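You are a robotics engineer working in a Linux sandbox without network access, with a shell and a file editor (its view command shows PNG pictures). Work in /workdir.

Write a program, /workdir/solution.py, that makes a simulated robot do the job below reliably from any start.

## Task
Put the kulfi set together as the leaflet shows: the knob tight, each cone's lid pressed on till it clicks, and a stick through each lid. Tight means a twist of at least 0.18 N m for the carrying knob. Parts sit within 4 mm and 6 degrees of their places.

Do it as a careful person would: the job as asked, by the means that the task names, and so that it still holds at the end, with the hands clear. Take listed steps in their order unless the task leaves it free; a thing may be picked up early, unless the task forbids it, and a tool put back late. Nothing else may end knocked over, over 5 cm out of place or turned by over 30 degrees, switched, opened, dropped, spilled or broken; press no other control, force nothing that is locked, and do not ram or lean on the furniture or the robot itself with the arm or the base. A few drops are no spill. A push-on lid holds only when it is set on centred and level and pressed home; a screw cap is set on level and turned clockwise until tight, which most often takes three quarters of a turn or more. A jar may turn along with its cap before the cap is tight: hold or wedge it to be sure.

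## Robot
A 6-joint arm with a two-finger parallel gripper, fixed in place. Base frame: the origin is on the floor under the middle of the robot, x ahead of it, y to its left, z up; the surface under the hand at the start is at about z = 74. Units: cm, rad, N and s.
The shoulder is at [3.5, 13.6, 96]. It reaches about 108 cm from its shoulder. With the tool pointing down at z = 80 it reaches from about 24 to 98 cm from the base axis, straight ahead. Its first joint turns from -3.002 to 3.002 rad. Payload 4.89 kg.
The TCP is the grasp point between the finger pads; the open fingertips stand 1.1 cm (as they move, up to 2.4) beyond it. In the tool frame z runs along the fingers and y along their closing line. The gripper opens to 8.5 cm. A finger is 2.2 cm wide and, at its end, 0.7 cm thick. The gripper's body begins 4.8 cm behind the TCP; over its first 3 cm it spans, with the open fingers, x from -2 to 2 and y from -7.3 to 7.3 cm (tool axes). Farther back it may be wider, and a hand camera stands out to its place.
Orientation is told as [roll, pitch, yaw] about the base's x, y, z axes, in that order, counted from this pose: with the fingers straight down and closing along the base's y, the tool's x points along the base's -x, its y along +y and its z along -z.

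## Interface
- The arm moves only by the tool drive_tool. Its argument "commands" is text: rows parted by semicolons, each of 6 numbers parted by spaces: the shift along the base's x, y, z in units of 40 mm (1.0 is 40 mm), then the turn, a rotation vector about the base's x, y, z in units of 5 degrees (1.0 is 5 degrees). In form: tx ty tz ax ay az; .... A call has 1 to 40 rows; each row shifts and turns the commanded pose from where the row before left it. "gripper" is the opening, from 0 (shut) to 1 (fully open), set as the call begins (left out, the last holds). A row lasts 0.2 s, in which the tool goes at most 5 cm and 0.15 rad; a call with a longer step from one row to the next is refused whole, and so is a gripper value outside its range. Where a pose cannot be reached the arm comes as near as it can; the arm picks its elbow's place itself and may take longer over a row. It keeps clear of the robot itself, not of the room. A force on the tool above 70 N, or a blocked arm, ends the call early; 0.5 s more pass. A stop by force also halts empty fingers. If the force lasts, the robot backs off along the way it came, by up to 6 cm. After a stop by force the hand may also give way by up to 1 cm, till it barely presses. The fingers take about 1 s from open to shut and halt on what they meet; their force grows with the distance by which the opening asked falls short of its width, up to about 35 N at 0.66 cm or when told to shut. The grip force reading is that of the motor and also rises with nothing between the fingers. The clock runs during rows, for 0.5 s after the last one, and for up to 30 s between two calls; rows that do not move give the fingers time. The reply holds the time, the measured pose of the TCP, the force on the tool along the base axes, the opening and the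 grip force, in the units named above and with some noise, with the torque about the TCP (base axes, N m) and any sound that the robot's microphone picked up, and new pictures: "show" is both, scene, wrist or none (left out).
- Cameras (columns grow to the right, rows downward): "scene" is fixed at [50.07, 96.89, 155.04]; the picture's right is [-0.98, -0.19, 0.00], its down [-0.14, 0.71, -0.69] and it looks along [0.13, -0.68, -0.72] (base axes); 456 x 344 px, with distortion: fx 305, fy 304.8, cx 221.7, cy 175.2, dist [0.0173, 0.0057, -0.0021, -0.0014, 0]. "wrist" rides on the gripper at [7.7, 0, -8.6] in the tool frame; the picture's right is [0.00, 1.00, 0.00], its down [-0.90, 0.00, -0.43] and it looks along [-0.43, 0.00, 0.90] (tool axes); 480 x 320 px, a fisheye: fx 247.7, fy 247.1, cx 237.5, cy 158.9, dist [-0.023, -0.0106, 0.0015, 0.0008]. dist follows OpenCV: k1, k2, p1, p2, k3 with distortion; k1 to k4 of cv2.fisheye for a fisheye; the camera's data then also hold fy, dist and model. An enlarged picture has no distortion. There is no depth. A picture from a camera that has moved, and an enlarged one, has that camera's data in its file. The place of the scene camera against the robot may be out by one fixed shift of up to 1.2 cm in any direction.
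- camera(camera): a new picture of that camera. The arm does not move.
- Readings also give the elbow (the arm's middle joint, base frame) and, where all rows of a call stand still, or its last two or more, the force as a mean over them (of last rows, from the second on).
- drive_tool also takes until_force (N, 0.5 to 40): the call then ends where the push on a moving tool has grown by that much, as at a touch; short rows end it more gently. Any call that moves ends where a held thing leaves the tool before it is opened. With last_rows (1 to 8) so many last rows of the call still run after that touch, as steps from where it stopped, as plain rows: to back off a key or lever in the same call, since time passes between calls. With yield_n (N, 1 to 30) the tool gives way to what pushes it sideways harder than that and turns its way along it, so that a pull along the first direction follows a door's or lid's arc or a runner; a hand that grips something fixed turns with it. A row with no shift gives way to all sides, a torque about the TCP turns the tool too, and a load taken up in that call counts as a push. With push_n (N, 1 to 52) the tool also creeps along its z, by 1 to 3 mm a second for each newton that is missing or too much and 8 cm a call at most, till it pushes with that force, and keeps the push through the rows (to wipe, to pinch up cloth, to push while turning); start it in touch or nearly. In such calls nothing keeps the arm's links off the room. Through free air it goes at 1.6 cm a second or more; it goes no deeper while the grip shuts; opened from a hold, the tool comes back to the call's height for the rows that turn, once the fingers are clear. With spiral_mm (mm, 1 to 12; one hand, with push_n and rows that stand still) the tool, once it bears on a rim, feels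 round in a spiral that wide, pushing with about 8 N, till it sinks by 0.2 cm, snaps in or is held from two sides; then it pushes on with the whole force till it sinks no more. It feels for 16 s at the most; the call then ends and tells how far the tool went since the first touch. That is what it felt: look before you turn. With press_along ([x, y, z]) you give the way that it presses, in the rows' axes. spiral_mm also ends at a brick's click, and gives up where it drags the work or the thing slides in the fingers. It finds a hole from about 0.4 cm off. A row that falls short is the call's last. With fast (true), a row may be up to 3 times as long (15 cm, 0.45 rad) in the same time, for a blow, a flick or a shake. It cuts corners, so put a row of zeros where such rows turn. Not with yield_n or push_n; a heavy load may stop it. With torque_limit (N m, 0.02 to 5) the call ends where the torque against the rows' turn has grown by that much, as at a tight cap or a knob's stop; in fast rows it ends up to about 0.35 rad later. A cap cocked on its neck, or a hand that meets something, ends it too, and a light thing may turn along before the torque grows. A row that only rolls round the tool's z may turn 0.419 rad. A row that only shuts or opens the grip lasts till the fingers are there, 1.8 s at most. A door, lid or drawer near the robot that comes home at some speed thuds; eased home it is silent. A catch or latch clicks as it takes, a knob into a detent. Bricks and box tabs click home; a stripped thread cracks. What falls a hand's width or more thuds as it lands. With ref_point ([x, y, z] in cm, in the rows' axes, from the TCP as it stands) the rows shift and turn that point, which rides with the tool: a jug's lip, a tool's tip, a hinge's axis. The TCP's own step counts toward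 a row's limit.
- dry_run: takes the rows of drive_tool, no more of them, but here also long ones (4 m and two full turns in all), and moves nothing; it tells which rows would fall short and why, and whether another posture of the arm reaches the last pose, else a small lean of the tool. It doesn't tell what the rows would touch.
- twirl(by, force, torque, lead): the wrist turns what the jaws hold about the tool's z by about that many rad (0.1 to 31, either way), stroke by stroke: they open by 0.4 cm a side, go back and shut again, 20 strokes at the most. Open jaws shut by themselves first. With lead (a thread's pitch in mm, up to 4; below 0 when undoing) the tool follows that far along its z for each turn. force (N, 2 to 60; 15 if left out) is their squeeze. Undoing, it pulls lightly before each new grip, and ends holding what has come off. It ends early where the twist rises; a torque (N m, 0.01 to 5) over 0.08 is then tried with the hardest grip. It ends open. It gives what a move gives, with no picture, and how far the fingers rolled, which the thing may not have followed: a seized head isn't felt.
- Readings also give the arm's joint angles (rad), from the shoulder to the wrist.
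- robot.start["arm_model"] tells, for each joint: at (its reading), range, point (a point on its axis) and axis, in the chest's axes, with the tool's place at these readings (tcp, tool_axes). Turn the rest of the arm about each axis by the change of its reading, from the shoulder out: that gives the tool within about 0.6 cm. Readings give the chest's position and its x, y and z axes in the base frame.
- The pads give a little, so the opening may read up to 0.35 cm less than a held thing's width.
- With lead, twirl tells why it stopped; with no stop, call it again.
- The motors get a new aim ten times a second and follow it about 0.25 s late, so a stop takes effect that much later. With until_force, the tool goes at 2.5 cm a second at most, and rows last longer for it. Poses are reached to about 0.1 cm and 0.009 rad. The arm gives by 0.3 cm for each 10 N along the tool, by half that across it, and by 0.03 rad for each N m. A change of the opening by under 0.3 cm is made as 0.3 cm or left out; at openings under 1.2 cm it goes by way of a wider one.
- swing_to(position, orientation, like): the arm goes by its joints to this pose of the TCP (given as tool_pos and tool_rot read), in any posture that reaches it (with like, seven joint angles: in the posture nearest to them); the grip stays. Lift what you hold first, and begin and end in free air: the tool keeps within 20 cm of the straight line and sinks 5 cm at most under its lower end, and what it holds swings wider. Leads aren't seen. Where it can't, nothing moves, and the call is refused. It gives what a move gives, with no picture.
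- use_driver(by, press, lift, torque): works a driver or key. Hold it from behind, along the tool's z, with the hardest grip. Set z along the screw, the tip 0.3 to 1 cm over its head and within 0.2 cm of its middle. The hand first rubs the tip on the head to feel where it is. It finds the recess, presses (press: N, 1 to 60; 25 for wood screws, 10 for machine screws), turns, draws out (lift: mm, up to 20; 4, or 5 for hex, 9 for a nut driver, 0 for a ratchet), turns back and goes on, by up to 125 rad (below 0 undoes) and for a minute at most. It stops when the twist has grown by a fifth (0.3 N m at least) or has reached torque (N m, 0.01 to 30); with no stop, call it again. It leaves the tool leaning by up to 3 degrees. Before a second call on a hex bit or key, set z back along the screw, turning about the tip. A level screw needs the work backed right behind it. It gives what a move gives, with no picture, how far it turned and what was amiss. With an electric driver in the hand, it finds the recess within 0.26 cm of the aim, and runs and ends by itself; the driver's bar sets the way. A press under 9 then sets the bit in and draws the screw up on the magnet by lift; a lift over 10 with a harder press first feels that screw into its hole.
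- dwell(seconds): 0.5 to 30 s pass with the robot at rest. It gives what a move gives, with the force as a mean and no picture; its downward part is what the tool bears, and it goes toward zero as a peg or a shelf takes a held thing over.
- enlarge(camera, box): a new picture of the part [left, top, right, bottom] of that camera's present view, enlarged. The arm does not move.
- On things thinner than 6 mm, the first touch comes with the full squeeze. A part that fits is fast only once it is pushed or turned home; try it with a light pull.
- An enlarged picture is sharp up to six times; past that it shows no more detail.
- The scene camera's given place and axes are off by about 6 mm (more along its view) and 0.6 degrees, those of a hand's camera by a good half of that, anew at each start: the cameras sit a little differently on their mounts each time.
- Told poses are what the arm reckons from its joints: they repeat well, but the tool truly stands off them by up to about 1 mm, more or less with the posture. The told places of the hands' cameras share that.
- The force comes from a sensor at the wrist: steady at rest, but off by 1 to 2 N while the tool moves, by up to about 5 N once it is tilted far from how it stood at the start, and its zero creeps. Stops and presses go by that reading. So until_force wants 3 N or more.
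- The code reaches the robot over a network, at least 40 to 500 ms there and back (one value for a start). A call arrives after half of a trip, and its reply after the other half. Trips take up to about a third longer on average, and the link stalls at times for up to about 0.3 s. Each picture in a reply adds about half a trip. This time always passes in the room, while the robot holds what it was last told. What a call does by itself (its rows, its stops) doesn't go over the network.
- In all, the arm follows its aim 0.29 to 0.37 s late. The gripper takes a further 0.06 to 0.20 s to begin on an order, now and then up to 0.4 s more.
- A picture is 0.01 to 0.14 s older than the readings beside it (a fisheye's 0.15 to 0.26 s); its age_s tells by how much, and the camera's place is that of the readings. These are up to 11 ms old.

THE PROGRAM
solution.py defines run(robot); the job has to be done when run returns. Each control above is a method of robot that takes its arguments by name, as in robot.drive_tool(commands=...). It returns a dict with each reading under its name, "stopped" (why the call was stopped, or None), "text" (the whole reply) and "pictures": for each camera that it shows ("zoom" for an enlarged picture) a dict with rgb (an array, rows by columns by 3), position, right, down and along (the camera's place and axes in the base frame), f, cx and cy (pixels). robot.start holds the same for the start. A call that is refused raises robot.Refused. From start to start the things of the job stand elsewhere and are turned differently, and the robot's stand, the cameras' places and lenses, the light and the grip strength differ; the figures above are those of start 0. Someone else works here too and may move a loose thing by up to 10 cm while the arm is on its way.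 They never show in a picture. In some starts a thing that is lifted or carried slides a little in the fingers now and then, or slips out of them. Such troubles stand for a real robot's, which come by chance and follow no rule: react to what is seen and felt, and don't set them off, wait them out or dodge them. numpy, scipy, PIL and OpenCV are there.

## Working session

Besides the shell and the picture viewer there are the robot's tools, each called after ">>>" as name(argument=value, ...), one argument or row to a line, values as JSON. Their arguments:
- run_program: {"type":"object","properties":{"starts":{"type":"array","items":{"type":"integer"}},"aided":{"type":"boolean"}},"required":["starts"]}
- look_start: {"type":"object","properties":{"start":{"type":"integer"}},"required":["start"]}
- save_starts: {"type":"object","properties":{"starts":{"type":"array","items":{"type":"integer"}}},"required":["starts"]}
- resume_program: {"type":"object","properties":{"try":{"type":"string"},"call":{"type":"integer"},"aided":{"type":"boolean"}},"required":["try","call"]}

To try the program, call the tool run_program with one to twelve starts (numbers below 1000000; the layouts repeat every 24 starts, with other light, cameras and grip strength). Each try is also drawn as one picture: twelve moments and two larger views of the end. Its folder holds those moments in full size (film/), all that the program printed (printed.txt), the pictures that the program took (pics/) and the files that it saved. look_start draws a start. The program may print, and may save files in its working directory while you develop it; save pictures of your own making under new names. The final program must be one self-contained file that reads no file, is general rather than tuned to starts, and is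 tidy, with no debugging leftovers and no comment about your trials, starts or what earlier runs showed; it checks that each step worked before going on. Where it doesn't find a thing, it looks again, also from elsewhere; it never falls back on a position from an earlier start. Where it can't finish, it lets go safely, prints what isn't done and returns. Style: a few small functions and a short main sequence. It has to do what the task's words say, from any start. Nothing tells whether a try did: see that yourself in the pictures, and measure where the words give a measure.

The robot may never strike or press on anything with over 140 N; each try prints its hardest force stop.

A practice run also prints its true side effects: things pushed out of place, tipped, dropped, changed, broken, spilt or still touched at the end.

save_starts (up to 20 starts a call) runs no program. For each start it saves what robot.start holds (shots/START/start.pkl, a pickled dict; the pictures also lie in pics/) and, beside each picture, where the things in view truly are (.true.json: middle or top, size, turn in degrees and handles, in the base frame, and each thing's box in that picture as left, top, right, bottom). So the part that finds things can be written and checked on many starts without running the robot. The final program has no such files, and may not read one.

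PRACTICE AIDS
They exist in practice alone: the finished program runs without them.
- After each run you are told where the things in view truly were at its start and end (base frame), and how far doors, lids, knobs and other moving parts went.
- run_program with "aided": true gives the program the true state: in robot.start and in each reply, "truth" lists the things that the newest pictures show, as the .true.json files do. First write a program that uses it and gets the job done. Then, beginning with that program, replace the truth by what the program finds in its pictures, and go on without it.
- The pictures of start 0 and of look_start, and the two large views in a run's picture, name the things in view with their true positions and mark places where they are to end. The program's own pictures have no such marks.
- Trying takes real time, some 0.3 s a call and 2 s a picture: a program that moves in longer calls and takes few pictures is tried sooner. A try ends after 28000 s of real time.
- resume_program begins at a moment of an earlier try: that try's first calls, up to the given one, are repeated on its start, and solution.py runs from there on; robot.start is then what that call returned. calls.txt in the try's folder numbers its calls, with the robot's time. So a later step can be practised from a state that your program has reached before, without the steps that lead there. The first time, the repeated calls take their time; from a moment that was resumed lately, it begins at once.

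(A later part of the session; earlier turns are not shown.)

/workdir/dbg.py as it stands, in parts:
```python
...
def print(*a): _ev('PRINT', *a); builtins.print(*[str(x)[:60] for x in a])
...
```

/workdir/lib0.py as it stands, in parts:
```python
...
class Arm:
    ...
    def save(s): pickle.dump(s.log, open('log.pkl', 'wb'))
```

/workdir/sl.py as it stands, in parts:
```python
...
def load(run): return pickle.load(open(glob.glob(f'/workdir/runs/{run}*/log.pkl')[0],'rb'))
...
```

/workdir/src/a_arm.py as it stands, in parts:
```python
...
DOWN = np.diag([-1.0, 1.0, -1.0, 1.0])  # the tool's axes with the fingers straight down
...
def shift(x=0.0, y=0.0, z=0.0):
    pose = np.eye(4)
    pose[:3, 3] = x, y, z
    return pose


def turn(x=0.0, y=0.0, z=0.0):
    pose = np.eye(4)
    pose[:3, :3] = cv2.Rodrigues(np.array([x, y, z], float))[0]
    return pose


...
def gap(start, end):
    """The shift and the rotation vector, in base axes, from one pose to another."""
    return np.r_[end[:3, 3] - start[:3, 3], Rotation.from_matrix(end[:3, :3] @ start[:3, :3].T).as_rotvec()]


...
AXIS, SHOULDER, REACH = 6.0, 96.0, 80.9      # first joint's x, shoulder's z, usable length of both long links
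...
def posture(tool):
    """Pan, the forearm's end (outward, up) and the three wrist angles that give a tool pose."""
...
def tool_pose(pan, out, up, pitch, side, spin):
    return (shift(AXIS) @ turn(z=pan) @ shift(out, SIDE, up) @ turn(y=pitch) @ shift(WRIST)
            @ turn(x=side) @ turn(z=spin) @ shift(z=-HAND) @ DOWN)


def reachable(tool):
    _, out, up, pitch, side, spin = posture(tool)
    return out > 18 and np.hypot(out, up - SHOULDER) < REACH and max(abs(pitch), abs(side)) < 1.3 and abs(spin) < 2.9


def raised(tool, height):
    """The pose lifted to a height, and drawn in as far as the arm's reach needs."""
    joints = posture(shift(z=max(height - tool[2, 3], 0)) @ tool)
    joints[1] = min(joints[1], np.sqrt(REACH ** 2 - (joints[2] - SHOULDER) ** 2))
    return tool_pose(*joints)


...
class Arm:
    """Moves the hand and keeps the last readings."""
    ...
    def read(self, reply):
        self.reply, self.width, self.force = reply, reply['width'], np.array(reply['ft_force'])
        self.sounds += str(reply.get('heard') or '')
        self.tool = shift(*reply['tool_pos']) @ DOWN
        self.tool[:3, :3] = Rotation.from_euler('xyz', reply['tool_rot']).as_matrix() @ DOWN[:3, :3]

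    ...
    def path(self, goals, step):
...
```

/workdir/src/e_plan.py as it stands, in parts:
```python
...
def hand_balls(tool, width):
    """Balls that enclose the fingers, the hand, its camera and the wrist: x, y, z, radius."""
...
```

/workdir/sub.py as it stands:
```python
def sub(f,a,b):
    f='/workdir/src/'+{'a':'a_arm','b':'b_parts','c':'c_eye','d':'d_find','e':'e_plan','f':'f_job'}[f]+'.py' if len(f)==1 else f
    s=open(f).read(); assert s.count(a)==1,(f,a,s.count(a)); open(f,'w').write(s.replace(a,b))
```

```bash
cd /workdir && sed -n 230,470p src/f_job.py; cat mk.py; cat flip.txt
```

```text
    def carry(self, goals, height):
        """Brings the held part to a height above one of some goals, and gives that goal."""
        tool = setting_down(self.hold, self.held, goals, self.obstacles())[1]
        if tool is None:
            raise Trouble('there is no room to put it')
        self.travel(shift(z=height) @ tool)
        self.check_hold()
        return tool @ self.held

    def inspect(self):
        """Sees how the held part lies in the fingers."""
        slacks = (SWINGING,) if self.hold is STICK else (FLAT, FREE)
        self.held = inv(self.arm.tool) @ self.eye.measure(self.hold, self.arm.tool @ self.held, *slacks)

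    def sight(self, kind, pose, least=0.3):
        """Measures a fitted part, past the one in the fingers."""
        aim = self.arm.aim
        if aim[2, 2] > -0.93:
            self.travel(shift(*pose[:2, 3], aim[2, 3] + 3) @ turn(z=heading(aim @ DOWN)) @ DOWN)
        return self.eye.measure(kind, pose, FLAT, least=least)

    def check_base(self):
        """Finds the base anew by the rack on it."""
        self.base = self.sight(RACK, self.base @ SEATS[RACK][0], least=0.2) @ inv(SEATS[RACK][0])

    def lower(self, goal, free, caught=np.inf):
        """Sets the held part straight down on its goal, by touch from a height on. Gives how far above it it stopped.

        Where it is caught higher than it should be, it is eased in by a light push, and then by feeling round.
        """
        arm = self.arm
        tool = nearest_alike(self.hold, goal, arm.tool @ self.held) @ inv(self.held)
        arm.move(shift(z=max(arm.tool[2, 3] - tool[2, 3], free + 1.5)) @ tool, shift(z=free + 0.5) @ tool, step=2.0)
        arm.aim = arm.tool  # so that the next move takes out what the arm fell short
        arm.move(shift(z=free) @ tool)
        touched = arm.feel(shift(z=-1.5) @ tool)
        if arm.tool[2, 3] - tool[2, 3] > caught:
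            arm.feel(shift(z=-1.0) @ tool, force=8.0, step=0.2)
        if arm.tool[2, 3] - tool[2, 3] > caught:
            arm.spiral()
        self.check_hold()
        if not touched:
            raise Trouble('it met nothing')
        return arm.tool[2, 3] - tool[2, 3]

    def resting_goals(self):
        """The poses in which the held part can be set down in a free place, upright if it can be."""
        return next((goals for goals in self.resting_places(self.hold)
                     if setting_down(self.hold, self.held, goals, self.obstacles())[1] is not None), [])

    def put_down(self):
        """Sets the held part on the table. Gives its pose."""
        goal = self.carry(self.resting_goals(), 4.5)
        with suppress(Trouble):
            self.inspect()
        self.lower(goal, 3.0)
        self.let_go()
        self.arm.withdraw(HOVER)
        return goal

    def confirm(self, kind, seat):
        """Draws the hand back and checks that a part is in its place."""
        goal = self.base @ seat
        self.arm.withdraw(HOVER)
        pose = self.eye.measure(STICK_IN_LID if kind is STICK else kind, goal, LEANING if kind is STICK else FLAT, FREE)
        if not self.in_seat(kind, pose, seat) or abs(goal[2, 3] - pose[2, 3]) > 0.45:
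            raise Trouble('it is not in its place')
        self.fitted.append((kind, seat))
        self.arm.sounds = ''

    def recover(self, thorough):
        """Backs off after a trouble. Unless it is to be thorough, a part still in the hand gets another try as it is."""
        self.arm.drive([], rest=3)
        if self.hold and self.arm.width < self.hold.width * 0.5:
            self.hold = None
        if self.hold in SEATS and not thorough:
            return
        if self.hold and self.resting_goals():
            self.put_down()
        self.arm.withdraw(2.0)
        self.look_around()

    def leave(self):
        """Sets down whatever is still in the hand, and takes the hand out of the way."""
        with suppress(*self.troubles):
            if self.hold:
                self.put_down()
        with suppress(*self.troubles):
            if self.hold:
                low = self.free_spot() @ shift(z=3.0) @ DOWN
                self.travel(shift(z=15) @ low)
                self.arm.feel(low)
                self.let_go()
            self.arm.move(raised(self.arm.aim, TABLE + 34))


# ---------------------------------------------------------------- the leaflet's steps

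def place_rack(job, seat):
    goal = job.carry([job.base @ seat], 11.5)
    job.inspect()
    if job.lower(goal, 8.0, caught=2.2) > 2.2:
        raise Trouble('it did not go down the post')
    job.let_go()


def place_knob(job, seat):
    job.carry([job.base @ seat], 6.0)
    job.inspect()
    job.check_base()
    if not 0.3 < job.lower(job.base @ seat, 2.8, caught=1.0) < 1.0:
        raise Trouble('it did not go onto the thread')


def tighten_knob(job, seat):
    arm = job.arm
    if not job.hold:
        tool = choose_grasp(Thing(KNOB, job.base @ seat @ shift(z=0.4)), KNOB, [job.base @ seat], job.obstacles(), LEANS[:1])
        job.hover(tool, KNOB.opening)
        job.descend(tool)
    job.hold = None
    for _ in range(5):
        arm.read(arm.robot.twirl(by=31, lead=1.25, torque=0.27))
        arm.aim = arm.tool
        if 'rose to the torque' in arm.reply['text']:
            return
    raise Trouble('it does not get tight')


def place_cone(job, seat):
    job.carry([job.base @ seat], 9.5)
    job.inspect()
    job.check_base()
    if job.lower(job.base @ seat, 6.0) > 1.8:
        raise Trouble('it did not go into its hole')
    job.let_go()


def place_lid(job, seat):
    job.carry([job.base @ seat], 13.0)
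    job.inspect()
    goal = job.sight(CONE, job.base @ seat @ shift(z=-7.4)) @ shift(z=7.4)
    for twist in (0, 0.11, -0.06, 0.05):  # a lid that catches on the rim is lifted and set on anew
        height = job.lower(goal @ turn(z=twist), 1.5, caught=0.7)
        if height < 0.3:
            break
    if height > 0.7:
        raise Trouble('it did not go onto its cone')
    job.hold = None
    job.arm.grip(2.3)


def press_lid(job, seat):
    """Presses a lid home with a fingertip on each side of its boss."""
    arm = job.arm
    presses = alike(LID, job.base @ seat @ shift(z=1.1 + fingertip(2.3)))
    press = max(presses, key=lambda pose: (pose @ DOWN)[:3, 0] @ arm.tool[:3, 0]) @ DOWN
    job.hover(press, 2.3)
    lid = job.eye.measure(LID, job.base @ seat @ shift(z=0.15), FLAT, FREE)
    press[:2, 3] = lid[:2, 3]
    arm.move(shift(z=1.5) @ press)
    for _ in range(2):
        arm.feel(shift(z=-0.3) @ press, step=0.15)
    if arm.tool[2, 3] > press[2, 3] + 0.33 and 'snap' not in arm.sounds:
        arm.move(shift(z=0.2) @ arm.aim)
        arm.grip(0)
        job.hold, job.held = LID, inv(arm.tool) @ shift(*lid[:2, 3], arm.tool[2, 3] - 3.7) @ turn(z=heading(lid))
        raise Trouble('it sits askew')
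    unloaded = arm.force[2]
    while 'snap' not in arm.sounds:
        if arm.force[2] - unloaded > 46 or arm.aim[2, 3] < press[2, 3] - 3.2:
            raise Trouble('it did not click')
        arm.drive(arm.path([shift(z=-0.25) @ arm.aim], 0.13))


def place_stick(job, seat):
    arm = job.arm
    spot = job.carry([job.free_spot()], 5.0)
    slid = job.lower(spot, 3.5)  # the table shows how far the stick has slid in the fingers
    job.held = job.held @ shift(z=-slid)
    arm.move(shift(z=1.5) @ arm.aim)
    job.inspect()
    job.carry([job.base @ seat], 14.5)
    goal = job.sight(LID, job.base @ seat @ shift(z=7.0)) @ shift(z=-7.0)
    for offset in (0, 0.5, -0.5, 1.0, -1.0):
        across = turn(z=heading(arm.tool @ DOWN)) @ (offset, 0, 0, 0)  # the camera is least sure along its line of sight
        if job.lower(shift(*across[:3]) @ goal, 12.0) < 3.0:
            return job.let_go()
        arm.move(shift(z=4.0) @ arm.aim)
    raise Trouble('it did not go through its lid')


STEPS = [(RACK, place_rack, None), (KNOB, place_knob, tighten_knob), (CONE, place_cone, None),
         (LID, place_lid, press_lid), (STICK, place_stick, None)]


def install(job, kind, place, fasten):
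    """Fits one more part of a kind. One that was found in a seat already is only fastened there."""
    found = [(thing, seat) for thing in job.loose for seat in job.free_seats(kind)
             if thing.kind is kind and job.in_seat(kind, thing.pose, seat)]
    if found and not job.hold:
        thing, seat = found[0]
        job.loose.remove(thing)
        job.hover(shift(*moved(thing.pose, (0, 0, kind.grip))) @ turn(z=posture(job.base @ DOWN)[0]) @ DOWN, kind.opening)
    else:
        seat = job.free_seats(kind)[0]
        for _ in range(4):
            if not job.hold:
                job.fetch(kind, job.base @ seat)
        job.check_hold()
        place(job, seat)
    if fasten:
        fasten(job, seat)
    job.confirm(kind, seat)


def persist(job, kind, place, fasten):
    """Tries to fit a part until it is in its place."""
    for attempt in range(10):
        try:
            if attempt or job.loose is None:
                job.recover(thorough=attempt % 3 == 0)
            return install(job, kind, place, fasten)
        except job.troubles as trouble:
            print(f'{kind.name}: {trouble}')
    raise Trouble(f'a {kind.name} could not be fitted')


def run(robot):
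    job = Job(robot)
    try:
        for kind, place, fasten in STEPS:
            while job.free_seats(kind):
                persist(job, kind, place, fasten)
        print('The kulfi set is put together.')
    except Trouble as trouble:
        print(f'Not done: {trouble}.')
    job.leave()
# python3 mk.py [extra python]             -> dev build
# python3 mk.py RUNDIR:CALL[:python] ...   -> dev build that resumes with the state known at one of those calls
import sys,glob,pickle,re,numpy as np
src=''.join(open(f).read() for f in sorted(glob.glob('src/*.py')))+open('dbg.py').read()
for arg in sys.argv[1:]:
    if not re.match(r'\d+_start',arg): src+=arg+'\n'; continue
    d,call,*extra=arg.split(':',2); call=int(call); L=pickle.load(open(f'runs/{d}/log.pkl','rb')); S=L.get('states') or {}
    names=['rack','knob']+['cone']*6+['lid']*6+['stick']*6
    if S and 'loose' in next(iter(S.values())): st=dict(S[max(k for k in S if k<=call)])
    else:
        n=max([0]+[k for k,v in S.items() if v['call']<=call]); s0=L['surveys'][0]
        st=dict(S[n]) if n else dict(base=s0['base'],mount=s0['mount'],table=s0['table'])
        st['fitted']=[(k,names[:i].count(k)) for i,k in enumerate(names[:n])]; loose=[]
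        for l in open(f'runs/{d}/events.txt'):
            w=l.split()
            if int(w[0][1:])>call: break
            if w[2]=='SURVEY': loose=[({x[0]:x for x in names+['block']}[m[0]],float(m[1]),float(m[2])) for m in re.findall(r'(\w)\*?\((-?\d+),(-?\d+)\)',l)]
            if w[2]=='pick': x,y,_=map(float,w[4].split(',')); loose=[t for t in loose if not(t[0]==w[3] and np.hypot(t[1]-x,t[2]-y)<1.5)]
        st['loose']=[(k,np.array([[1,0,0,x],[0,1,0,y],[0,0,1,74],[0,0,0,1.]])) for k,x,y in loose]
    st['call']=call; st['extra']=''.join(extra)
    st['at']=[c[3]['tool_pos'] for c in L['calls'] if c[0]<=call][-1]
    plain=lambda o: o.round(6).tolist() if isinstance(o,np.ndarray) else [plain(x) for x in o] if isinstance(o,(list,tuple)) else o
    src+='_RESUMES.append('+repr({k:plain(v) for k,v in st.items()})+')\n'
open('solution.py','w').write(src); compile(src,'s','exec')
def _place(job,thing,rest):
    hold=WHOLE[thing.kind]; spot=job.free_spot(); goals=[spot@turn(z=k*np.pi/4)@rest for k in range(8)]
    job.pick(thing,hold,choose_grasp(thing,hold,goals,job.obstacles(thing),LEANS)); goal=job.carry(goals,0.3); job.let_go(); job.arm.withdraw(7)
    job.look_around(); return ([t for t in job.loose if t.kind is thing.kind and not t.stands()]+[t for t in job.loose if t.kind is thing.kind])[0]
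def _run(robot):
    job=Job(robot); job.look_around()
    for kind,rests in ((LID,[lying(0,4,106)]),(LID,[lying(0,4,106),RESTS['lid'][3]]),(LID,[lying(0,6,112)])):
        try:
            thing=min((t for t in job.loose if t.kind is kind and t.stands()),key=lambda t:-min(apart(t.pose,o.pose) for o in job.things() if o is not t))
            for rest in rests: thing=_place(job,thing,rest)
        except Exception as t: print('setup',t); job.recover(True)
        _ev('DROPPED',kind.name)
        for attempt in range(3):
            try:
                if attempt: job.recover(True)
                for _ in range(4):
                    if any(t.kind is kind and not t.stands() for t in job.loose): job.fetch(kind,job.base@SEATS[kind][0])
                    if job.hold: job.put_down()
                break
            except Trouble as t: print(kind.name,t)
        job.look_around(); print(kind.name,[int(t.stands()) for t in job.loose if t.kind is kind])
```

```bash
cd /workdir && ls runs/039_start93 runs/039_start93/film; sed -n 1,60p runs/039_start93/events.txt | cut -c1-220; sed -n 30,62p runs/039_start93/calls.txt | cut -c1-200
```

```text
runs/039_start93:
calls.txt
events.txt
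film
film.png
log.pkl
pics
printed.txt
solution.py

runs/039_start93/film:
00_0s.png
01_43s.png
02_92s.png
03_146s.png
04_210s.png
05_296s.png
06_379s.png
07_529s.png
08_745s.png
09_927s.png
10_1089s.png
11_1214s.png
[34 t70] SURVEY r(52,74) l(47,5) l(52,19) l(54,-9) l(74,13) l(73,3) l(90,0) b(86,53) s(84,53) s(83,50) s(88,52) s(90,56) s(86,57) s(86,48) c(81,26) c(82,34) c(82,14) c(68,-17) c(93,-8) c(59,20) k(50,31)
[34 t70] pick WHOLE[LID] 54.5,-9.5,74.0 tilt 40 spin -0.1 room 2.1
[39 t87] #0 measure lid q=1.00 54.64,-9.36,74.00 d -0.06,0.20,0.05 0,-0,0
[42 t92] #1 measure lid q=0.89 54.52,-9.31,74.00 d 0.10,-0.02,-0.08 1,0,1
[44 t96] width 5.2
[87 t210] HUNT 0 cone 52.0,33.6,76.0 q=0.76 52.5,27.5,75.2 axis -0.09,0.99,0.10
[95 t234] HUNT 1 lid 45.3,49.4,75.0 q=1.00 45.1,49.1,76.0 axis -0.00,0.00,-1.00
[95 t234] SURVEY r(52,74) l(47,5) l(52,19) l(74,13) l(73,3) l(90,0) b(86,53) s(85,54) s(89,56) s(88,52) s(83,50) s(86,57) s(86,48) c(81,26) c(82,34) c(82,14) c(68,-17) c(93,-8) k(49,31) c*(53,27) l*(45,49)
[95 t234] DROPPED lid
[95 t234] pick WHOLE[LID] 45.1,49.1,76.0 tilt 60 spin -0.0 room 0.3
[99 t247] #2 measure lid q=1.00 45.03,49.13,76.00 d 0.04,0.04,0.07 -0,0,0
[102 t252] #3 measure lid q=0.98 45.01,49.13,76.00 d 0.01,0.01,0.02 1,0,-0
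[104 t256] width 5.2
[107 t271] #4 inspect lid q=0.94 53.59,-9.93,80.89 d -0.29,0.04,0.34 2,-0,1
[110 t274] touch 52.53,-9.08,77.31 0,2,1 5.2  
[110 t277] lowered table -0.05 off 0.05,-0.02
[150 t367] HUNT 2 cone 52.0,33.6,76.0 q=0.76 52.5,27.5,75.2 axis -0.10,0.99,0.10
[158 t391] HUNT 3 lid 51.6,-7.6,75.0 q=1.00 51.7,-7.5,74.0 axis 0.00,0.00,1.00
[158 t391] SURVEY r(52,74) l(47,5) l(52,19) l(74,13) l(73,3) l(90,0) b(86,53) s(85,54) s(86,48) s(88,52) s(89,55) s(86,57) s(83,50) c(81,26) c(82,34) c(82,14) c(68,-17) c(93,-8) k(49,31) c*(53,27) l(52,-7)
[196 t476] HUNT 4 cone 52.0,33.6,76.0 q=0.79 52.5,27.5,75.2 axis -0.08,0.99,0.10
[196 t476] SURVEY r(52,74) l(47,5) l(52,19) l(74,13) l(73,3) l(90,0) l(52,-8) b(86,53) s(90,56) s(83,50) s(84,53) s(86,57) s(88,52) s(86,48) c(81,26) c(82,34) c(82,14) c(68,-17) c(93,-8) k(49,31) c*(53,27)
[196 t476] PRINT lid [1, 1, 1, 1, 1, 1]
[196 t476] pick WHOLE[LID] 46.9,5.3,74.0 tilt 40 spin -0.4 room 2.1
[200 t490] #5 measure lid q=1.00 47.05,5.44,74.00 d -0.06,0.15,0.05 0,0,0
[203 t495] #6 measure lid q=0.92 46.97,5.48,74.00 d 0.07,-0.01,-0.06 1,0,1
[205 t499] width 5.2
[248 t610] HUNT 5 cone 52.0,33.6,76.0 q=0.76 52.5,27.5,75.2 axis -0.10,0.99,0.10
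[256 t634] HUNT 6 lid 45.2,50.9,75.0 q=1.00 45.2,50.5,76.0 axis -0.00,0.00,-1.00
[256 t634] SURVEY r(52,74) l(52,19) l(74,13) l(73,3) l(90,0) l(52,-8) b(86,53) s(90,56) s(84,54) s(83,50) s(88,52) s(86,48) s(86,57) c(81,26) c(82,34) c(82,14) c(68,-17) c(93,-8) k(49,31) c*(53,27) l*(45,51)
[256 t634] pick WHOLE[LID] 45.2,50.5,76.0 tilt 12 spin -0.1 room 4.3
[260 t645] #7 measure lid q=1.00 45.12,50.57,76.00 d 0.01,0.05,0.00 -0,0,0
[263 t650] #8 measure lid q=1.00 45.13,50.55,76.00 d 0.00,-0.02,0.00 -0,-0,0
[265 t654] width 5.2
[307 t753] HUNT 7 cone 52.0,33.6,76.0 q=0.75 52.5,27.5,75.2 axis -0.08,0.99,0.10
[315 t778] HUNT 8 lid 41.8,5.6,75.0 q=1.00 41.6,5.8,76.0 axis -0.00,-0.00,-1.00
[315 t778] SURVEY r(52,74) l(52,19) l(74,13) l(73,3) l(90,0) l(52,-8) b(86,53) s(83,50) s(90,56) s(84,54) s(86,56) s(86,48) s(87,52) c(81,26) c(82,34) c(82,14) c(68,-17) c(93,-8) k(49,31) c*(53,27) l*(42,6)
[315 t778] DROPPED lid
[315 t778] pick WHOLE[LID] 41.6,5.8,76.0 tilt 60 spin -0.0 room 0.3
[319 t791] #9 measure lid q=1.00 41.55,5.92,76.00 d 0.05,0.06,0.09 0,0,-0
[322 t796] #10 measure lid q=0.98 41.55,5.90,76.00 d -0.01,-0.02,-0.01 1,0,-1
[324 t800] width 5.2
[327 t813] #11 inspect lid q=0.88 41.33,47.31,80.91 d -0.07,-0.03,0.08 1,-0,1
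[330 t816] touch 40.88,46.73,77.37 1,-0,1 5.2  
[330 t819] lowered table 0.03 off 0.05,-0.05
[371 t915] HUNT 9 cone 52.0,33.6,76.0 q=0.73 52.5,27.5,75.2 axis -0.09,0.99,0.10
[379 t939] HUNT 10 lid 40.0,46.0,75.0 q=1.00 40.1,46.2,74.0 axis 0.00,0.00,1.00
[379 t939] SURVEY r(52,74) l(52,19) l(74,13) l(73,3) l(90,0) l(52,-8) b(86,53) s(90,56) s(84,54) s(86,48) s(88,52) s(83,50) s(86,57) c(81,26) c(82,34) c(82,14) c(68,-17) c(93,-8) k(49,31) c*(53,27) l(40,46)
[418 t1031] HUNT 11 cone 52.0,33.6,76.0 q=0.75 52.5,27.5,75.2 axis -0.09,0.99,0.10
[418 t1031] SURVEY r(52,74) l(40,46) l(52,19) l(74,13) l(73,3) l(90,0) l(52,-8) b(86,53) s(89,56) s(88,52) s(84,54) s(86,48) s(82,50) s(86,57) c(81,26) c(82,34) c(82,14) c(68,-17) c(93,-8) k(49,31) c*(53,27)
[418 t1031] PRINT lid [1, 1, 1, 1, 1, 1]
[418 t1031] PRINT setup 'NoneType' object is not subscriptable
[458 t1124] HUNT 12 cone 52.0,33.6,76.0 q=0.77 52.6,27.4,75.2 axis -0.08,0.99,0.10
[458 t1124] SURVEY r(52,74) l(52,19) l(40,46) l(74,13) l(52,-8) l(73,3) l(90,0) b(86,53) s(90,56) s(82,50) s(85,54) s(86,48) s(87,52) s(86,57) c(81,26) c(82,14) c(82,34) c(68,-17) c(93,-8) k(49,31) c*(53,27)
[458 t1124] DROPPED lid
[496 t1214] HUNT 13 cone 52.0,33.6,76.0 q=0.76 52.5,27.5,75.2 axis -0.10,0.99,0.10
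[496 t1214] SURVEY r(52,74) l(40,46) l(52,19) l(74,13) l(73,3) l(90,0) l(52,-8) b(86,53) s(90,56) s(83,50) s(84,53) s(86,48) s(88,52) s(86,57) c(81,26) c(82,34) c(82,14) c(68,-17) c(93,-8) k(49,31) c*(53,27)
[496 t1214] PRINT lid [1, 1, 1, 1, 1, 1]
[496 t1214] real 690
30 62.7 s enlarge
31 66.6 s drive_tool
32 66.8 s enlarge
33 69.8 s drive_tool
34 69.9 s enlarge
35 74.6 s drive_tool
36 76.5 s drive_tool
37 85.2 s drive_tool
38 86.8 s drive_tool
39 86.9 s enlarge
40 88.3 s drive_tool
41 92.0 s drive_tool
42 92.1 s enlarge
43 94.1 s drive_tool
44 95.8 s drive_tool
45 104.5 s drive_tool
46 111.0 s drive_tool
47 112.9 s drive_tool
48 114.8 s drive_tool
49 116.5 s drive_tool
50 118.5 s drive_tool
51 127.2 s drive_tool
52 132.9 s drive_tool
53 133.0 s camera
54 137.8 s drive_tool
55 137.9 s camera
56 143.3 s drive_tool
57 143.4 s camera
58 146.4 s drive_tool
59 146.5 s camera
60 150.7 s drive_tool
61 150.8 s camera
62 154.9 s drive_tool
```

```bash
cd /workdir && cat dbg.py
```

```text
# ================================================================ dev logging
import pickle, time as _time, traceback, builtins
_LOG = []; _EV = []; _J = {}; _CALLS = []; _RESUMES = []; _DROPS = {}; _STOP_AFTER = 99
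np.set_printoptions(precision=2, suppress=True, linewidth=200)
def _f(a, n=2): return ','.join(f'{x:.{n}f}' for x in np.ravel(a))
def _ev(*a):
    _EV.append(f"[{_J.get('n', 0)} t{_J['job'].arm.reply['time_s'] if 'job' in _J else 0:.0f}] " + ' '.join(str(x) for x in a))
def _vname(k): return [n for n, v in globals().items() if v is k][0] if k in SEATS or k in (BASE, BLOCK, LEAFLET, STICK_IN_BLOCK, STICK_IN_LID) else f'WHOLE[{k.name.upper()}]'
def _pack(v):
    p = dict(v.picture); p['rgb'] = cv2.imencode('.jpg', p['rgb'], [1, 96, cv2.IMWRITE_JPEG_SAMPLING_FACTOR, cv2.IMWRITE_JPEG_SAMPLING_FACTOR_444])[1]
    return dict(pic=p, tool=v.tool, width=v.width, mount=v.eye.mount, table=v.eye.table_colour)
class _Robot:
    def __init__(s, r):
        s._r = r; s.start = r.start; s.Refused = r.Refused
        if not r.start.get('pictures', {}).get('wrist'): s.start = dict(r.start, pictures=s.camera(camera='wrist')['pictures'])
    def __getattr__(s, k):
        f = getattr(s._r, k)
        def g(**a):
            _J['n'] = _J.get('n', 0) + 1
            r = f(**a)
            if 'tool_pos' in r: _CALLS.append((_J['n'], k, {x: y for x, y in a.items() if x != 'commands'}, {x: r.get(x) for x in ('time_s', 'tool_pos', 'tool_rot', 'ft_force', 'width', 'stopped', 'heard')}))
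            if k == 'twirl': _ev('twirl', _f(r['tool_pos']), _f(r['torque']), r['text'].split('\n')[-1][:70])
            elif k == 'drive_tool' and (r['stopped'] or r.get('heard')):
                why = r['stopped'] or ''
                _ev('touch' if 'as was asked' in why else 'SPIRAL' if 'spiral_mm' in a else 'left' if 'left the tool' in why and r['width'] > 1 else 'STOP' if why else 'sound', _f(r['tool_pos']), _f(r['ft_force'], 0), r['width'], r.get('heard') or '', '' if 'as was asked' in why else why[11:65])
            return r
        return g
_fit = fit
def fit(*a, **k):
    r = _fit(*a, **k); _J.setdefault('fits', []).append(r); _J['view'] = a[0][0]; return r
_measure = Eye.measure
def _m(self, kind, guess, *slacks, **k):
    _J['fits'] = []
    try: return _measure(self, kind, guess, *slacks, **k)
    finally:
        if _J['fits']:
            fits = _J['fits']; per = len(fits) // len(slacks); best = int(np.argmax([s - 0.08 * (i // per) for i, (_, s) in enumerate(fits)]))
            pose, share = fits[best]; v = _J['view']; piv = shift(z=kind.grip if kind is not STICK else 0)
            g = gap(inv(v.tool) @ guess @ piv, inv(v.tool) @ pose @ piv); tag = traceback.extract_stack()[-2].name
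            _ev(f'#{len(_LOG)} {tag} {kind.name} q={share:.2f}' + ('F' if best >= per else ''), _f(pose[:3, 3]), 'd', _f(g[:3]), _f(np.degrees(g[3:]), 0))
            _LOG.append(dict(_pack(v), kind=kind.name, var=_vname(kind), material=kind.material, guess=guess, pose=pose, share=share, slacks=slacks, tag=tag, call=_J['n']))
Eye.measure = _m
def _things(L): return [(t.kind.name, t.pose) for t in L]
_search = Survey.search
def _s(self, views, kind, point, known, *a):
    r = _search(self, views, kind, point, known, *a)
    _J.setdefault('hunts', []).append(dict(views=[_pack(v) for v in views], kind=kind.name, point=point, known=_things(known), result=r, survey=len(_J.get('surveys', []))))
    _ev('HUNT', len(_J['hunts']) - 1, kind.name, _f(point, 1), f'q={r[1]:.2f}', _f(r[0][:3, 3], 1), 'axis', _f(r[0][:3, 2])); return r
Survey.search = _s
def _state(self): _J.setdefault('states', {})[_J['n']] = dict(base=self.base, mount=self.eye.mount, table=self.eye.table_colour, n=len(self.fitted), loose=_things(self.loose or []), fitted=[(k.name, [s is x for x in SEATS[k]].index(True)) for k, s in self.fitted])
_look = Scene.look_around
def _l(self):
    old = self.survey
    try: _look(self)
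    finally:
        if self.survey is not old:
            _J.setdefault('surveys', []).append(dict(views=[dict(pic=v.picture, tool=v.tool, width=v.width) for v in self.survey.views], mount=self.eye.mount, table=self.eye.table_colour, base=self.base, fitted=[(k.name, s) for k, s in self.fitted], loose=_things(self.loose or [])))
            _ev('SURVEY', ' '.join(f"{t.kind.name[0]}{'' if t.stands() else '*'}({t.pose[0, 3]:.0f},{t.pose[1, 3]:.0f})" for t in self.loose or [])); _state(self)
Scene.look_around = _l
_pick = Job.pick
def _p(self, thing, hold, tool):
    _ev('pick', _vname(hold), _f(thing.pose[:3, 3], 1), 'tilt', round(float(np.degrees(np.arccos(-tool[2, 2].clip(-1, 1))))), 'spin', posture(tool)[5].round(1), 'room', round(clearance(tool, hold.opening, self.obstacles(thing)), 1))
    try: _pick(self, thing, hold, tool); _ev('width', self.arm.width)
    finally: _state(self)
    _J['picks'] = _J.get('picks', 0) + 1
    if _J['picks'] in _DROPS: _DROPS[_J['picks']](self)
Job.pick = _p
def _drop(dx, dy, z=None, tilt=0, absolute=False):
    def f(job):
        at = shift(dx, dy, TABLE) if absolute else job.base @ shift(dx, dy)
        hang = job.arm.tool[2, 3] - (job.arm.tool @ job.held)[2, 3]
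        job.travel(shift(*at[:2, 3], TABLE + (z or 17) + hang) @ turn(z=heading(job.arm.aim @ DOWN)) @ turn(y=-tilt) @ DOWN)
        job.arm.grip(job.arm.width + 2); job.arm.drive([], rest=8); job.hold = None; _ev('DROPPED', _f(job.arm.tool[:3, 3], 1)); raise Trouble('dropped on purpose')
    return f
_drag = Job.drag
def _dr(self, thing):
    r = _drag(self, thing); _ev('PRINT drag', thing.kind.name, _f(thing.pose[:3, 3], 1), r, _f(self.arm.tool[:3, 3], 1)); return r
Job.drag = _dr
_lower = Job.lower
def _lo(self, goal, *a, **k):
    r = _lower(self, goal, *a, **k); _ev('lowered', self.hold.name if goal[2, 3] > TABLE + 0.9 and upright(goal) else 'table', f'{r:.2f}', 'off', _f((self.arm.tool @ self.held)[:2, 3] - goal[:2, 3])); return r
Job.lower = _lo
_conf = Job.confirm
def _cf(self, kind, seat):
    _conf(self, kind, seat); _ev('FITTED', len(self.fitted)); _state(self)
    if len(self.fitted) >= _STOP_AFTER: raise SystemExit
Job.confirm = _cf
_init = Scene.__init__
def _i(self, robot):
    _init(self, robot); _J['job'] = self
    if _RESUMES and robot.start['time_s'] > 5:
        _RESUME = min(_RESUMES, key=lambda r: norm(np.array(r['at']) - self.arm.tool[:3, 3])); exec(_RESUME['extra'], globals())
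        K = {k.name: k for k in (*SEATS, BLOCK)}; A = np.array
        self.base, self.eye.mount, self.eye.table_colour = A(_RESUME['base']), A(_RESUME['mount']), A(_RESUME['table'])
        self.fitted = [(K[n], SEATS[K[n]][i]) for n, i in _RESUME['fitted']]
        self.loose = [Thing(K[n], A(p)) for n, p in _RESUME['loose']]; _J['n'] = _RESUME['call'] + _J.get('n', 0)
        self.recover(True)
Scene.__init__ = _i
def print(*a): _ev('PRINT', *a); builtins.print(*[str(x)[:60] for x in a])
_run = run
def run(robot):
    t0 = _time.time()
    try: _run(_Robot(robot))
    except SystemExit: pass
    except Exception: _ev(traceback.format_exc()); builtins.print(traceback.format_exc()[-300:])
    finally:
        _ev('real', round(_time.time() - t0)); open('events.txt', 'w').write('\n'.join(_EV) + '\n')
        pickle.dump(dict(log=_LOG, surveys=_J.get('surveys'), calls=_CALLS, states=_J.get('states'), hunts=_J.get('hunts')), open('log.pkl', 'wb'))
```

```bash
cd /workdir && cat > t18.py <<'E'
import sys,glob,pickle,numpy as np
exec(''.join(open(f).read() for f in sorted(glob.glob('src/*.py'))))
L=pickle.load(open('runs/039_start93/log.pkl','rb'))
np.set_printoptions(precision=1,suppress=True,linewidth=200)
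for c in L['calls']:
    if 30<=c[0]<=56:
        r=c[3]; t=shift(*r['tool_pos'])@DOWN; t[:3,:3]=Rotation.from_euler('xyz',r['tool_rot']).as_matrix()@DOWN[:3,:3]
        b=hand_balls(t,r['width']); i=(b[:,2]-b[:,3]).argmin()
        print(c[0],c[1],np.array(r['tool_pos']),np.degrees(r['tool_rot']),np.array(r['ft_force']),r['width'],'low',round((b[:,2]-b[:,3]).min(),1),b[i])
E
python3 t18.py; python3 - <<'E'
from PIL import Image
ims=[Image.open(f'/workdir/runs/039_start93/film/{n}') for n in ('01_43s.png','02_92s.png','03_146s.png')]
w,h=ims[0].size
o=Image.new('RGB',(w*3,h))
for i,m in enumerate(ims): o.paste(m,(i*w,0))
o.save('/workdir/v/a.png'); print(o.size)
E
```

```text
31 drive_tool [64.6 37.4 95.9] [  0.1   0.  -58.1] [ 0.1 -0.2 -0.1] 8.52 low 94.8 [61.1 34.4 95.2  0.4]
33 drive_tool [ 63.8  37.4 101.9] [   0.1    0.  -109.9] [-0.1  0.3 -0.5] 8.52 low 100.8 [ 59.2  38.3 101.2   0.4]
35 drive_tool [ 63.8  37.4 101.9] [   0.1    0.  -109.9] [-0.1  0.1 -0.3] 8.52 low 100.8 [ 59.2  38.3 101.2   0.4]
36 drive_tool [ 63.8  37.4 101.9] [   0.1    0.  -109.9] [-0.1  0.2 -0.5] 6.64 low 100.2 [ 60.1  38.  100.6   0.4]
37 drive_tool [53.8 -9.1 88.7] [  0.1 -39.9 -30.5] [0.6 1.  0.8] 6.64 low 86.8 [ 52.2 -12.4  87.2   0.4]
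38 drive_tool [53.9 -9.1 83.4] [  0.1 -39.9 -30.5] [0.6 0.6 0.7] 6.64 low 81.5 [ 52.2 -12.4  81.9   0.4]
40 drive_tool [54.  -9.  82.4] [  0.1 -39.9 -30.5] [0.6 0.5 0.7] 6.64 low 80.5 [ 52.4 -12.3  80.9   0.4]
41 drive_tool [54.  -9.  76.5] [ -0.4 -40.1 -30.2] [0.2 0.6 0.7] 6.64 low 74.6 [56.  -6.  75.   0.4]
43 drive_tool [54.  -9.  76.5] [ -0.3 -40.1 -29.8] [0.5 0.7 0.8] 5.2 low 74.3 [55.9 -6.7 74.7  0.4]
44 drive_tool [54.  -9.  80.4] [ -0.3 -40.1 -29.8] [0.7 1.  0.5] 5.2 low 78.2 [55.9 -6.7 78.6  0.4]
45 drive_tool [56.7 26.5 84.9] [-3.2 25.1 15.8] [-0.8 -0.4  3.5] 5.2 low 82.5 [55.9 29.2 82.9  0.4]
46 drive_tool [43.4 48.2 78.2] [ 3.2 65.9 47.7] [-1.6  0.8  0.9] 5.2 low 75.1 [51.7 56.4 77.9  2.8]
47 drive_tool [43.4 48.2 78.2] [ 3.2 65.9 47.7] [-1.5  1.1  0.6] 6.44 low 75.1 [51.7 56.4 77.9  2.8]
48 drive_tool [43.4 48.2 85.2] [ 3.2 65.9 47.7] [-1.6  0.9  0. ] 6.44 low 82.1 [51.7 56.4 84.9  2.8]
49 drive_tool [43.5 48.2 94. ] [ 3.2 65.9 47.7] [-1.6  1.   0.2] 6.44 low 90.9 [51.7 56.4 93.7  2.8]
50 drive_tool [43.5 48.2 94. ] [ 3.3 65.9 47.7] [-1.5  1.1  0.4] 8.52 low 90.9 [51.7 56.4 93.7  2.8]
51 drive_tool [50.1  3.8 99.1] [ 5.4 23.1  4.3] [-0.5 -0.2  0.1] 8.52 low 97.4 [50.7 -0.7 97.8  0.4]
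52 drive_tool [ 39.8 -12.3 108. ] [  0.    0.1 -19.7] [0.4 0.2 0.2] 8.52 low 106.9 [ 38.9 -16.9 107.3   0.4]
54 drive_tool [ 40.3  10.6 108. ] [ 0.2 -0.2 17.1] [ 0.7 -0.3 -0.3] 8.52 low 106.9 [ 41.    6.  107.3   0.4]
56 drive_tool [ 29.3  32.5 108. ] [-0.2  0.  54.5] [ 0.6  0.1 -0.1] 8.52 low 106.8 [ 26.   35.8 107.2   0.4]
(1920, 400)
```

View /workdir/v/a.png

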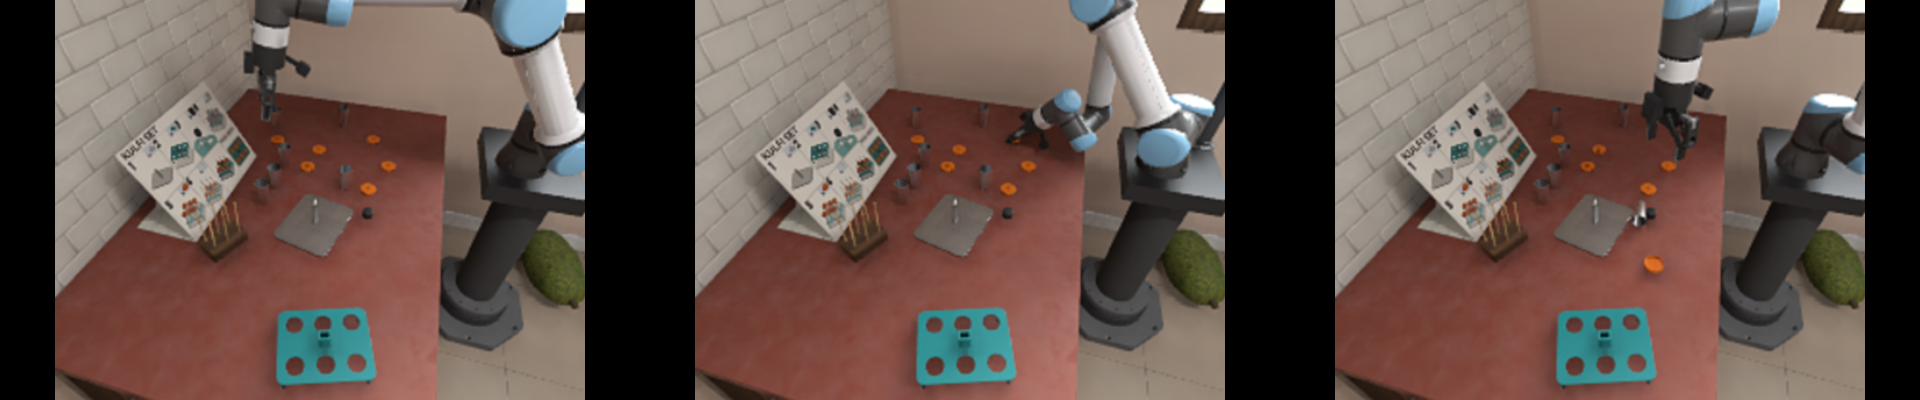

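```bash
cd /workdir && python3 - <<'E'
from sub import sub
sub('a','''    def path(self, goals, step):
        poses = [self.aim]
''','''    def path(self, goals, step):
        """Close poses that swing through some goals, with no sag in between."""
        poses = [self.aim]
''')
sub('a','''            poses += [tool_pose(*joints) for joints in np.linspace(start, end, count + 1)[1:]]
''','''            stages = np.linspace(np.r_[poses[-1][2, 3], start], np.r_[goal[2, 3], end], count + 1)[1:-1]
            poses += [raised(tool_pose(*joints), height) for height, *joints in stages] + [goal]
''')
sub('f','''        hang = 3.0
        if self.hold:
''','''        hang = max(3.0, *(tool[2, 3] - (hand_balls(tool, 8.5) @ (0, 0, 1, -1)).min() for tool in (self.arm.tool, goal)))
        if self.hold:
''')
E
cat > t19.py <<'E'
import sys,glob,pickle,numpy as np
exec(''.join(open(f).read() for f in sorted(glob.glob('src/*.py'))))
rng=np.random.default_rng(0)
class A(Arm):
    def __init__(s,p): s.aim=p
def rp():
    while True:
        t=shift(rng.uniform(30,105),rng.uniform(-30,80),rng.uniform(75,92))@turn(z=rng.uniform(-3.14,3.14))@turn(y=rng.uniform(0,1.25)*rng.integers(2))@turn(z=rng.uniform(-3.14,3.14))@DOWN
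        if reachable(t) and reachable(shift(z=7)@t): return t
ms=mr=0; low=99; unre=0; n=0; lowball=99
for i in range(1500):
    a,b=rp(),rp(); h=rng.uniform(94,106)
    ra,rb=raised(a,h),raised(b,h)
    P=[a]+A(a).path([ra,rb,b],3.5)
    g=np.array([gap(p,q) for p,q in zip(P,P[1:])]); ms=max(ms,norm(g[:,:3],axis=1).max()); mr=max(mr,norm(g[:,3:],axis=1).max())
    Q=A(ra).path([rb],3.5); low=min(low,min(q[2,3] for q in Q)-h)
    unre+=any(np.hypot(posture(q)[1],posture(q)[2]-SHOULDER)>REACH+0.01 for q in P)
    hang=max(3.0, *(tool[2, 3] - (hand_balls(tool, 8.5) @ (0, 0, 1, -1)).min() for tool in (a, b)))
    lowball=min(lowball,min((hand_balls(q,8.5)@(0,0,1,-1)).min() for q in Q[::2])-(h-hang))
print(ms,mr,low,unre,lowball)
E
python3 t19.py
```

```text
3.5372541184074198 0.1399915838435243 -5.684341886080802e-14 0 -1.3861678583274255
```

```bash
cd /workdir
for s in 90 94 96 93; do echo == $s; grep -n -E "DROPPED|FITTED" runs/036_start$s/events.txt | awk '/DROPPED/{print p; print} {p=$0}' | cut -c1-100; done; grep -E "FITTED|drag|SURVEY" runs/031_start83/events.txt | head -5 | cut -c1-160; ls runs | tail -12
```

```text
== 90
64:[146 t476] FITTED 6
70:[158 t502] DROPPED 63.8,10.7,99.1
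== 94
117:[243 t636] FITTED 10
122:[255 t664] DROPPED 62.4,29.8,94.6
== 96
173:[391 t975] FITTED 13
178:[403 t1003] DROPPED 55.3,14.2,94.7
== 93
84:[182 t523] FITTED 8
89:[194 t555] DROPPED 65.0,42.4,94.6
[36 t81] SURVEY r(57,44) l(44,-2) l(52,-23) l(66,-11) l(87,-10) l(74,-15) l(79,4) b(84,38) s(85,38) s(86,34) s(82,34) s(81,42) s(81,38) s(84,42) c(58,-6) c(80,1
[53 t125] FITTED 1
[103 t252] SURVEY l(44,-2) l(52,-23) l(66,-11) l(87,-11) l(74,-15) l(79,4) b(84,38) s(85,38) s(86,35) s(82,37) s(83,34) s(84,43) s(81,42) c(80,14) c(58,-6) c(70
[143 t353] SURVEY l(44,-2) l(52,-23) l(66,-11) l(87,-10) l(74,-15) l(79,4) b(84,38) s(85,38) s(86,35) s(82,34) s(82,38) s(81,42) s(85,43) c(58,-6) c(80,14) c(70
[183 t453] SURVEY l(44,-2) l(52,-23) l(66,-11) l(87,-10) l(74,-15) l(79,4) b(84,38) s(86,35) s(85,38) s(82,37) s(83,34) s(84,43) s(81,42) c(57,-6) c(80,15) c(70
036_start97
036_start98
036_start99
037_start100
037_start93
037_start94
037_start99
038_start100
038_start93
038_start94
039_start100
039_start93
```

```bash
cd /workdir && grep -E "drag|SURVEY|HUNT|FITTED|PRINT" runs/033_start83/events.txt | head -12 | cut -c1-140; grep -n "_RESUMES.append" runs/033_start83/solution.py | grep -o "'call': [0-9]*"; python3 mk.py 036_start90:158:_STOP_AFTER=7 036_start94:255:_STOP_AFTER=11 036_start96:403:_STOP_AFTER=14 031_start83:63:_STOP_AFTER=2
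```

```text
[104 t253] HUNT 0 knob 94.0,2.9,75.5 q=0.89 94.3,1.5,75.5 axis -0.41,0.91,0.00
[104 t253] SURVEY l(44,-2) l(52,-23) l(66,-11) l(87,-10) l(74,-15) l(79,4) b(84,38) s(86,35) s(85,38) s(82,33) s(82,38) s(81,42) s(84,43) c(
[111 t278] PRINT drag knob 94.3,1.5,75.5 True 93.5,-1.7,86.2
[149 t376] HUNT 1 knob 93.7,1.5,75.5 q=0.89 94.4,0.1,75.1 axis -0.50,0.77,0.40
[149 t376] SURVEY l(44,-2) l(52,-23) l(66,-11) l(87,-10) l(74,-15) l(79,4) b(84,38) s(86,35) s(85,38) s(82,34) s(82,37) s(81,42) s(85,43) c(
[204 t519] HUNT 2 knob 63.8,48.4,75.5 q=0.86 63.1,46.8,75.5 axis 0.67,0.74,0.00
[204 t519] SURVEY l(44,-2) l(52,-23) l(66,-11) l(87,-10) l(74,-15) l(79,4) b(84,38) s(85,38) s(86,35) s(82,34) s(82,38) s(81,41) s(84,43) c(
[259 t659] HUNT 3 knob 55.3,40.7,75.5 q=0.86 53.7,39.8,75.5 axis 0.72,0.69,0.00
[259 t659] SURVEY l(44,-2) l(52,-23) l(66,-11) l(87,-10) l(74,-15) l(79,4) b(84,38) s(82,34) s(86,35) s(85,38) s(82,38) s(81,42) s(84,42) c(
[275 t703] PRINT knob: it is not in the fingers
[308 t784] SURVEY l(44,-2) l(52,-23) l(66,-11) l(87,-11) l(74,-15) l(79,4) b(84,38) s(85,38) s(82,34) s(86,35) s(82,38) s(81,42) s(84,42) c(
[317 t808] PRINT knob: stopped in row 5: the held thing left the tool; the commanded pose is now the measured one
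'call': 63
'call': 382
'call': 1004
```

>>> resume_program(
  try="031_start83",
  call=63,
)

```text
start 83: the program ran to its end; ended at 1076 s after 286 calls; force stops 0; side effects: none; picture: runs/040_start83/film.png
truly, at the start (base frame, cm): carrier base middle [60.9, 17.9, 79.1], turned 40.0 degrees; cone rack middle [56.9, 44.2, 77.9], turned -22.0 degrees; kulfi cone middle [63.1, -24.1, 78.1], turned -25.0 degrees; bamboo stick middle [80.9, 41.7, 81.5], turned -79.0 degrees; kulfi cone middle [86.2, -0.7, 78.1], turned 81.0 degrees; bamboo stick middle [81.6, 37.8, 81.5], turned -79.0 degrees; kulfi cone middle [57.7, -5.7, 78.1], turned 12.0 degrees; bamboo stick middle [82.4, 33.9, 81.5], turned -79.0 degrees; kulfi cone middle [80.1, 14.7, 78.1], turned -80.0 degrees; bamboo stick middle [84.5, 42.8, 81.5], turned -79.0 degrees; kulfi cone middle [70.7, 0.1, 78.1], turned 16.0 degrees; bamboo stick middle [85.3, 38.5, 81.5], turned -79.0 degrees; kulfi cone middle [74.8, -28.1, 78.1], turned -68.0 degrees; bamboo stick middle [86.0, 35.0, 81.5], turned -79.0 degrees; carrying knob middle [87.2, 51.6, 75.5], turned -127.0 degrees; cone lid middle [74.5, -14.7, 75.0], turned 85.0 degrees
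truly, at the end (base frame, cm): carrier base middle [60.9, 17.9, 79.1], turned 40.0 degrees; cone rack middle [60.9, 17.9, 78.9], turned 41.0 degrees; kulfi cone middle [63.1, -24.1, 78.1], turned -25.0 degrees; bamboo stick middle [80.9, 41.7, 81.5], turned -79.0 degrees; kulfi cone middle [86.2, -0.7, 78.1], turned 81.0 degrees; bamboo stick middle [81.6, 37.8, 81.5], turned -79.0 degrees; kulfi cone middle [57.7, -5.7, 78.1], turned 12.0 degrees; bamboo stick middle [82.4, 33.9, 81.5], turned -79.0 degrees; kulfi cone middle [80.1, 14.7, 78.1], turned -80.0 degrees; bamboo stick middle [84.5, 42.8, 81.5], turned -79.0 degrees; kulfi cone middle [70.7, 0.1, 78.1], turned 16.0 degrees; bamboo stick middle [85.3, 38.5, 81.5], turned -79.0 degrees; kulfi cone middle [74.8, -28.1, 78.1], turned -68.0 degrees; bamboo stick middle [86.0, 35.0, 81.5], turned -79.0 degrees; carrying knob middle [60.9, 17.9, 84.4], turned 12.0 degrees; cone lid middle [74.5, -14.7, 75.0], turned 85.0 degrees
knob: stopped in row 28: the held thing left the tool; the c
```

>>> resume_program(
  try="036_start90",
  call=158,
)

```text
start 90: the program ran to its end; ended at 803 s after 121 calls; force stops 0; side effects: none; picture: runs/041_start90/film.png
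truly, at the start (base frame, cm): carrier base middle [63.1, 18.8, 79.1], turned -85.0 degrees; cone rack middle [60.8, 58.0, 77.9], turned 174.0 degrees; kulfi cone middle [74.4, -0.7, 78.1], turned 115.0 degrees; bamboo stick middle [77.4, 42.5, 81.5], turned -65.0 degrees; kulfi cone middle [71.2, -11.5, 78.1], turned -74.0 degrees; bamboo stick middle [79.1, 38.9, 81.5], turned -65.0 degrees; kulfi cone middle [81.1, -1.4, 78.1], turned 175.0 degrees; bamboo stick middle [80.8, 35.3, 81.5], turned -65.0 degrees; kulfi cone middle [78.9, 21.5, 78.1], turned 61.0 degrees; bamboo stick middle [80.7, 44.5, 81.5], turned -65.0 degrees; kulfi cone middle [89.2, -9.4, 78.1], turned 43.0 degrees; bamboo stick middle [82.5, 40.5, 81.5], turned -65.0 degrees; kulfi cone middle [67.5, -22.0, 78.1], turned 28.0 degrees; bamboo stick middle [84.1, 37.3, 81.5], turned -65.0 degrees; carrying knob middle [50.6, 35.1, 75.5], turned -48.0 degrees; cone lid middle [65.3, -0.6, 75.0], turned -92.0 degrees
truly, at the end (base frame, cm): carrier base middle [63.1, 18.8, 79.1], turned -85.0 degrees; cone rack middle [63.1, 18.8, 78.9], turned 95.0 degrees; kulfi cone middle [68.1, 13.0, 79.1], turned 71.0 degrees; bamboo stick middle [77.4, 42.5, 81.5], turned -65.0 degrees; kulfi cone middle [58.8, 18.5, 79.1], turned -55.0 degrees; bamboo stick middle [79.1, 38.9, 81.5], turned -65.0 degrees; kulfi cone middle [67.0, 25.2, 79.1], turned -101.0 degrees; bamboo stick middle [80.8, 35.3, 81.5], turned -65.0 degrees; kulfi cone middle [59.2, 12.3, 79.1], turned -11.0 degrees; bamboo stick middle [80.7, 44.5, 81.5], turned -65.0 degrees; kulfi cone middle [89.2, -9.4, 78.1], turned 43.0 degrees; bamboo stick middle [82.5, 40.5, 81.5], turned -65.0 degrees; kulfi cone middle [67.6, 19.2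, 79.1], turned 62.0 degrees; bamboo stick middle [84.1, 37.3, 81.5], turned -65.0 degrees; carrying knob middle [63.1, 18.8, 84.4], turned -90.0 degrees; cone lid middle [65.3, -0.6, 75.0], turned -92.0 degrees
```

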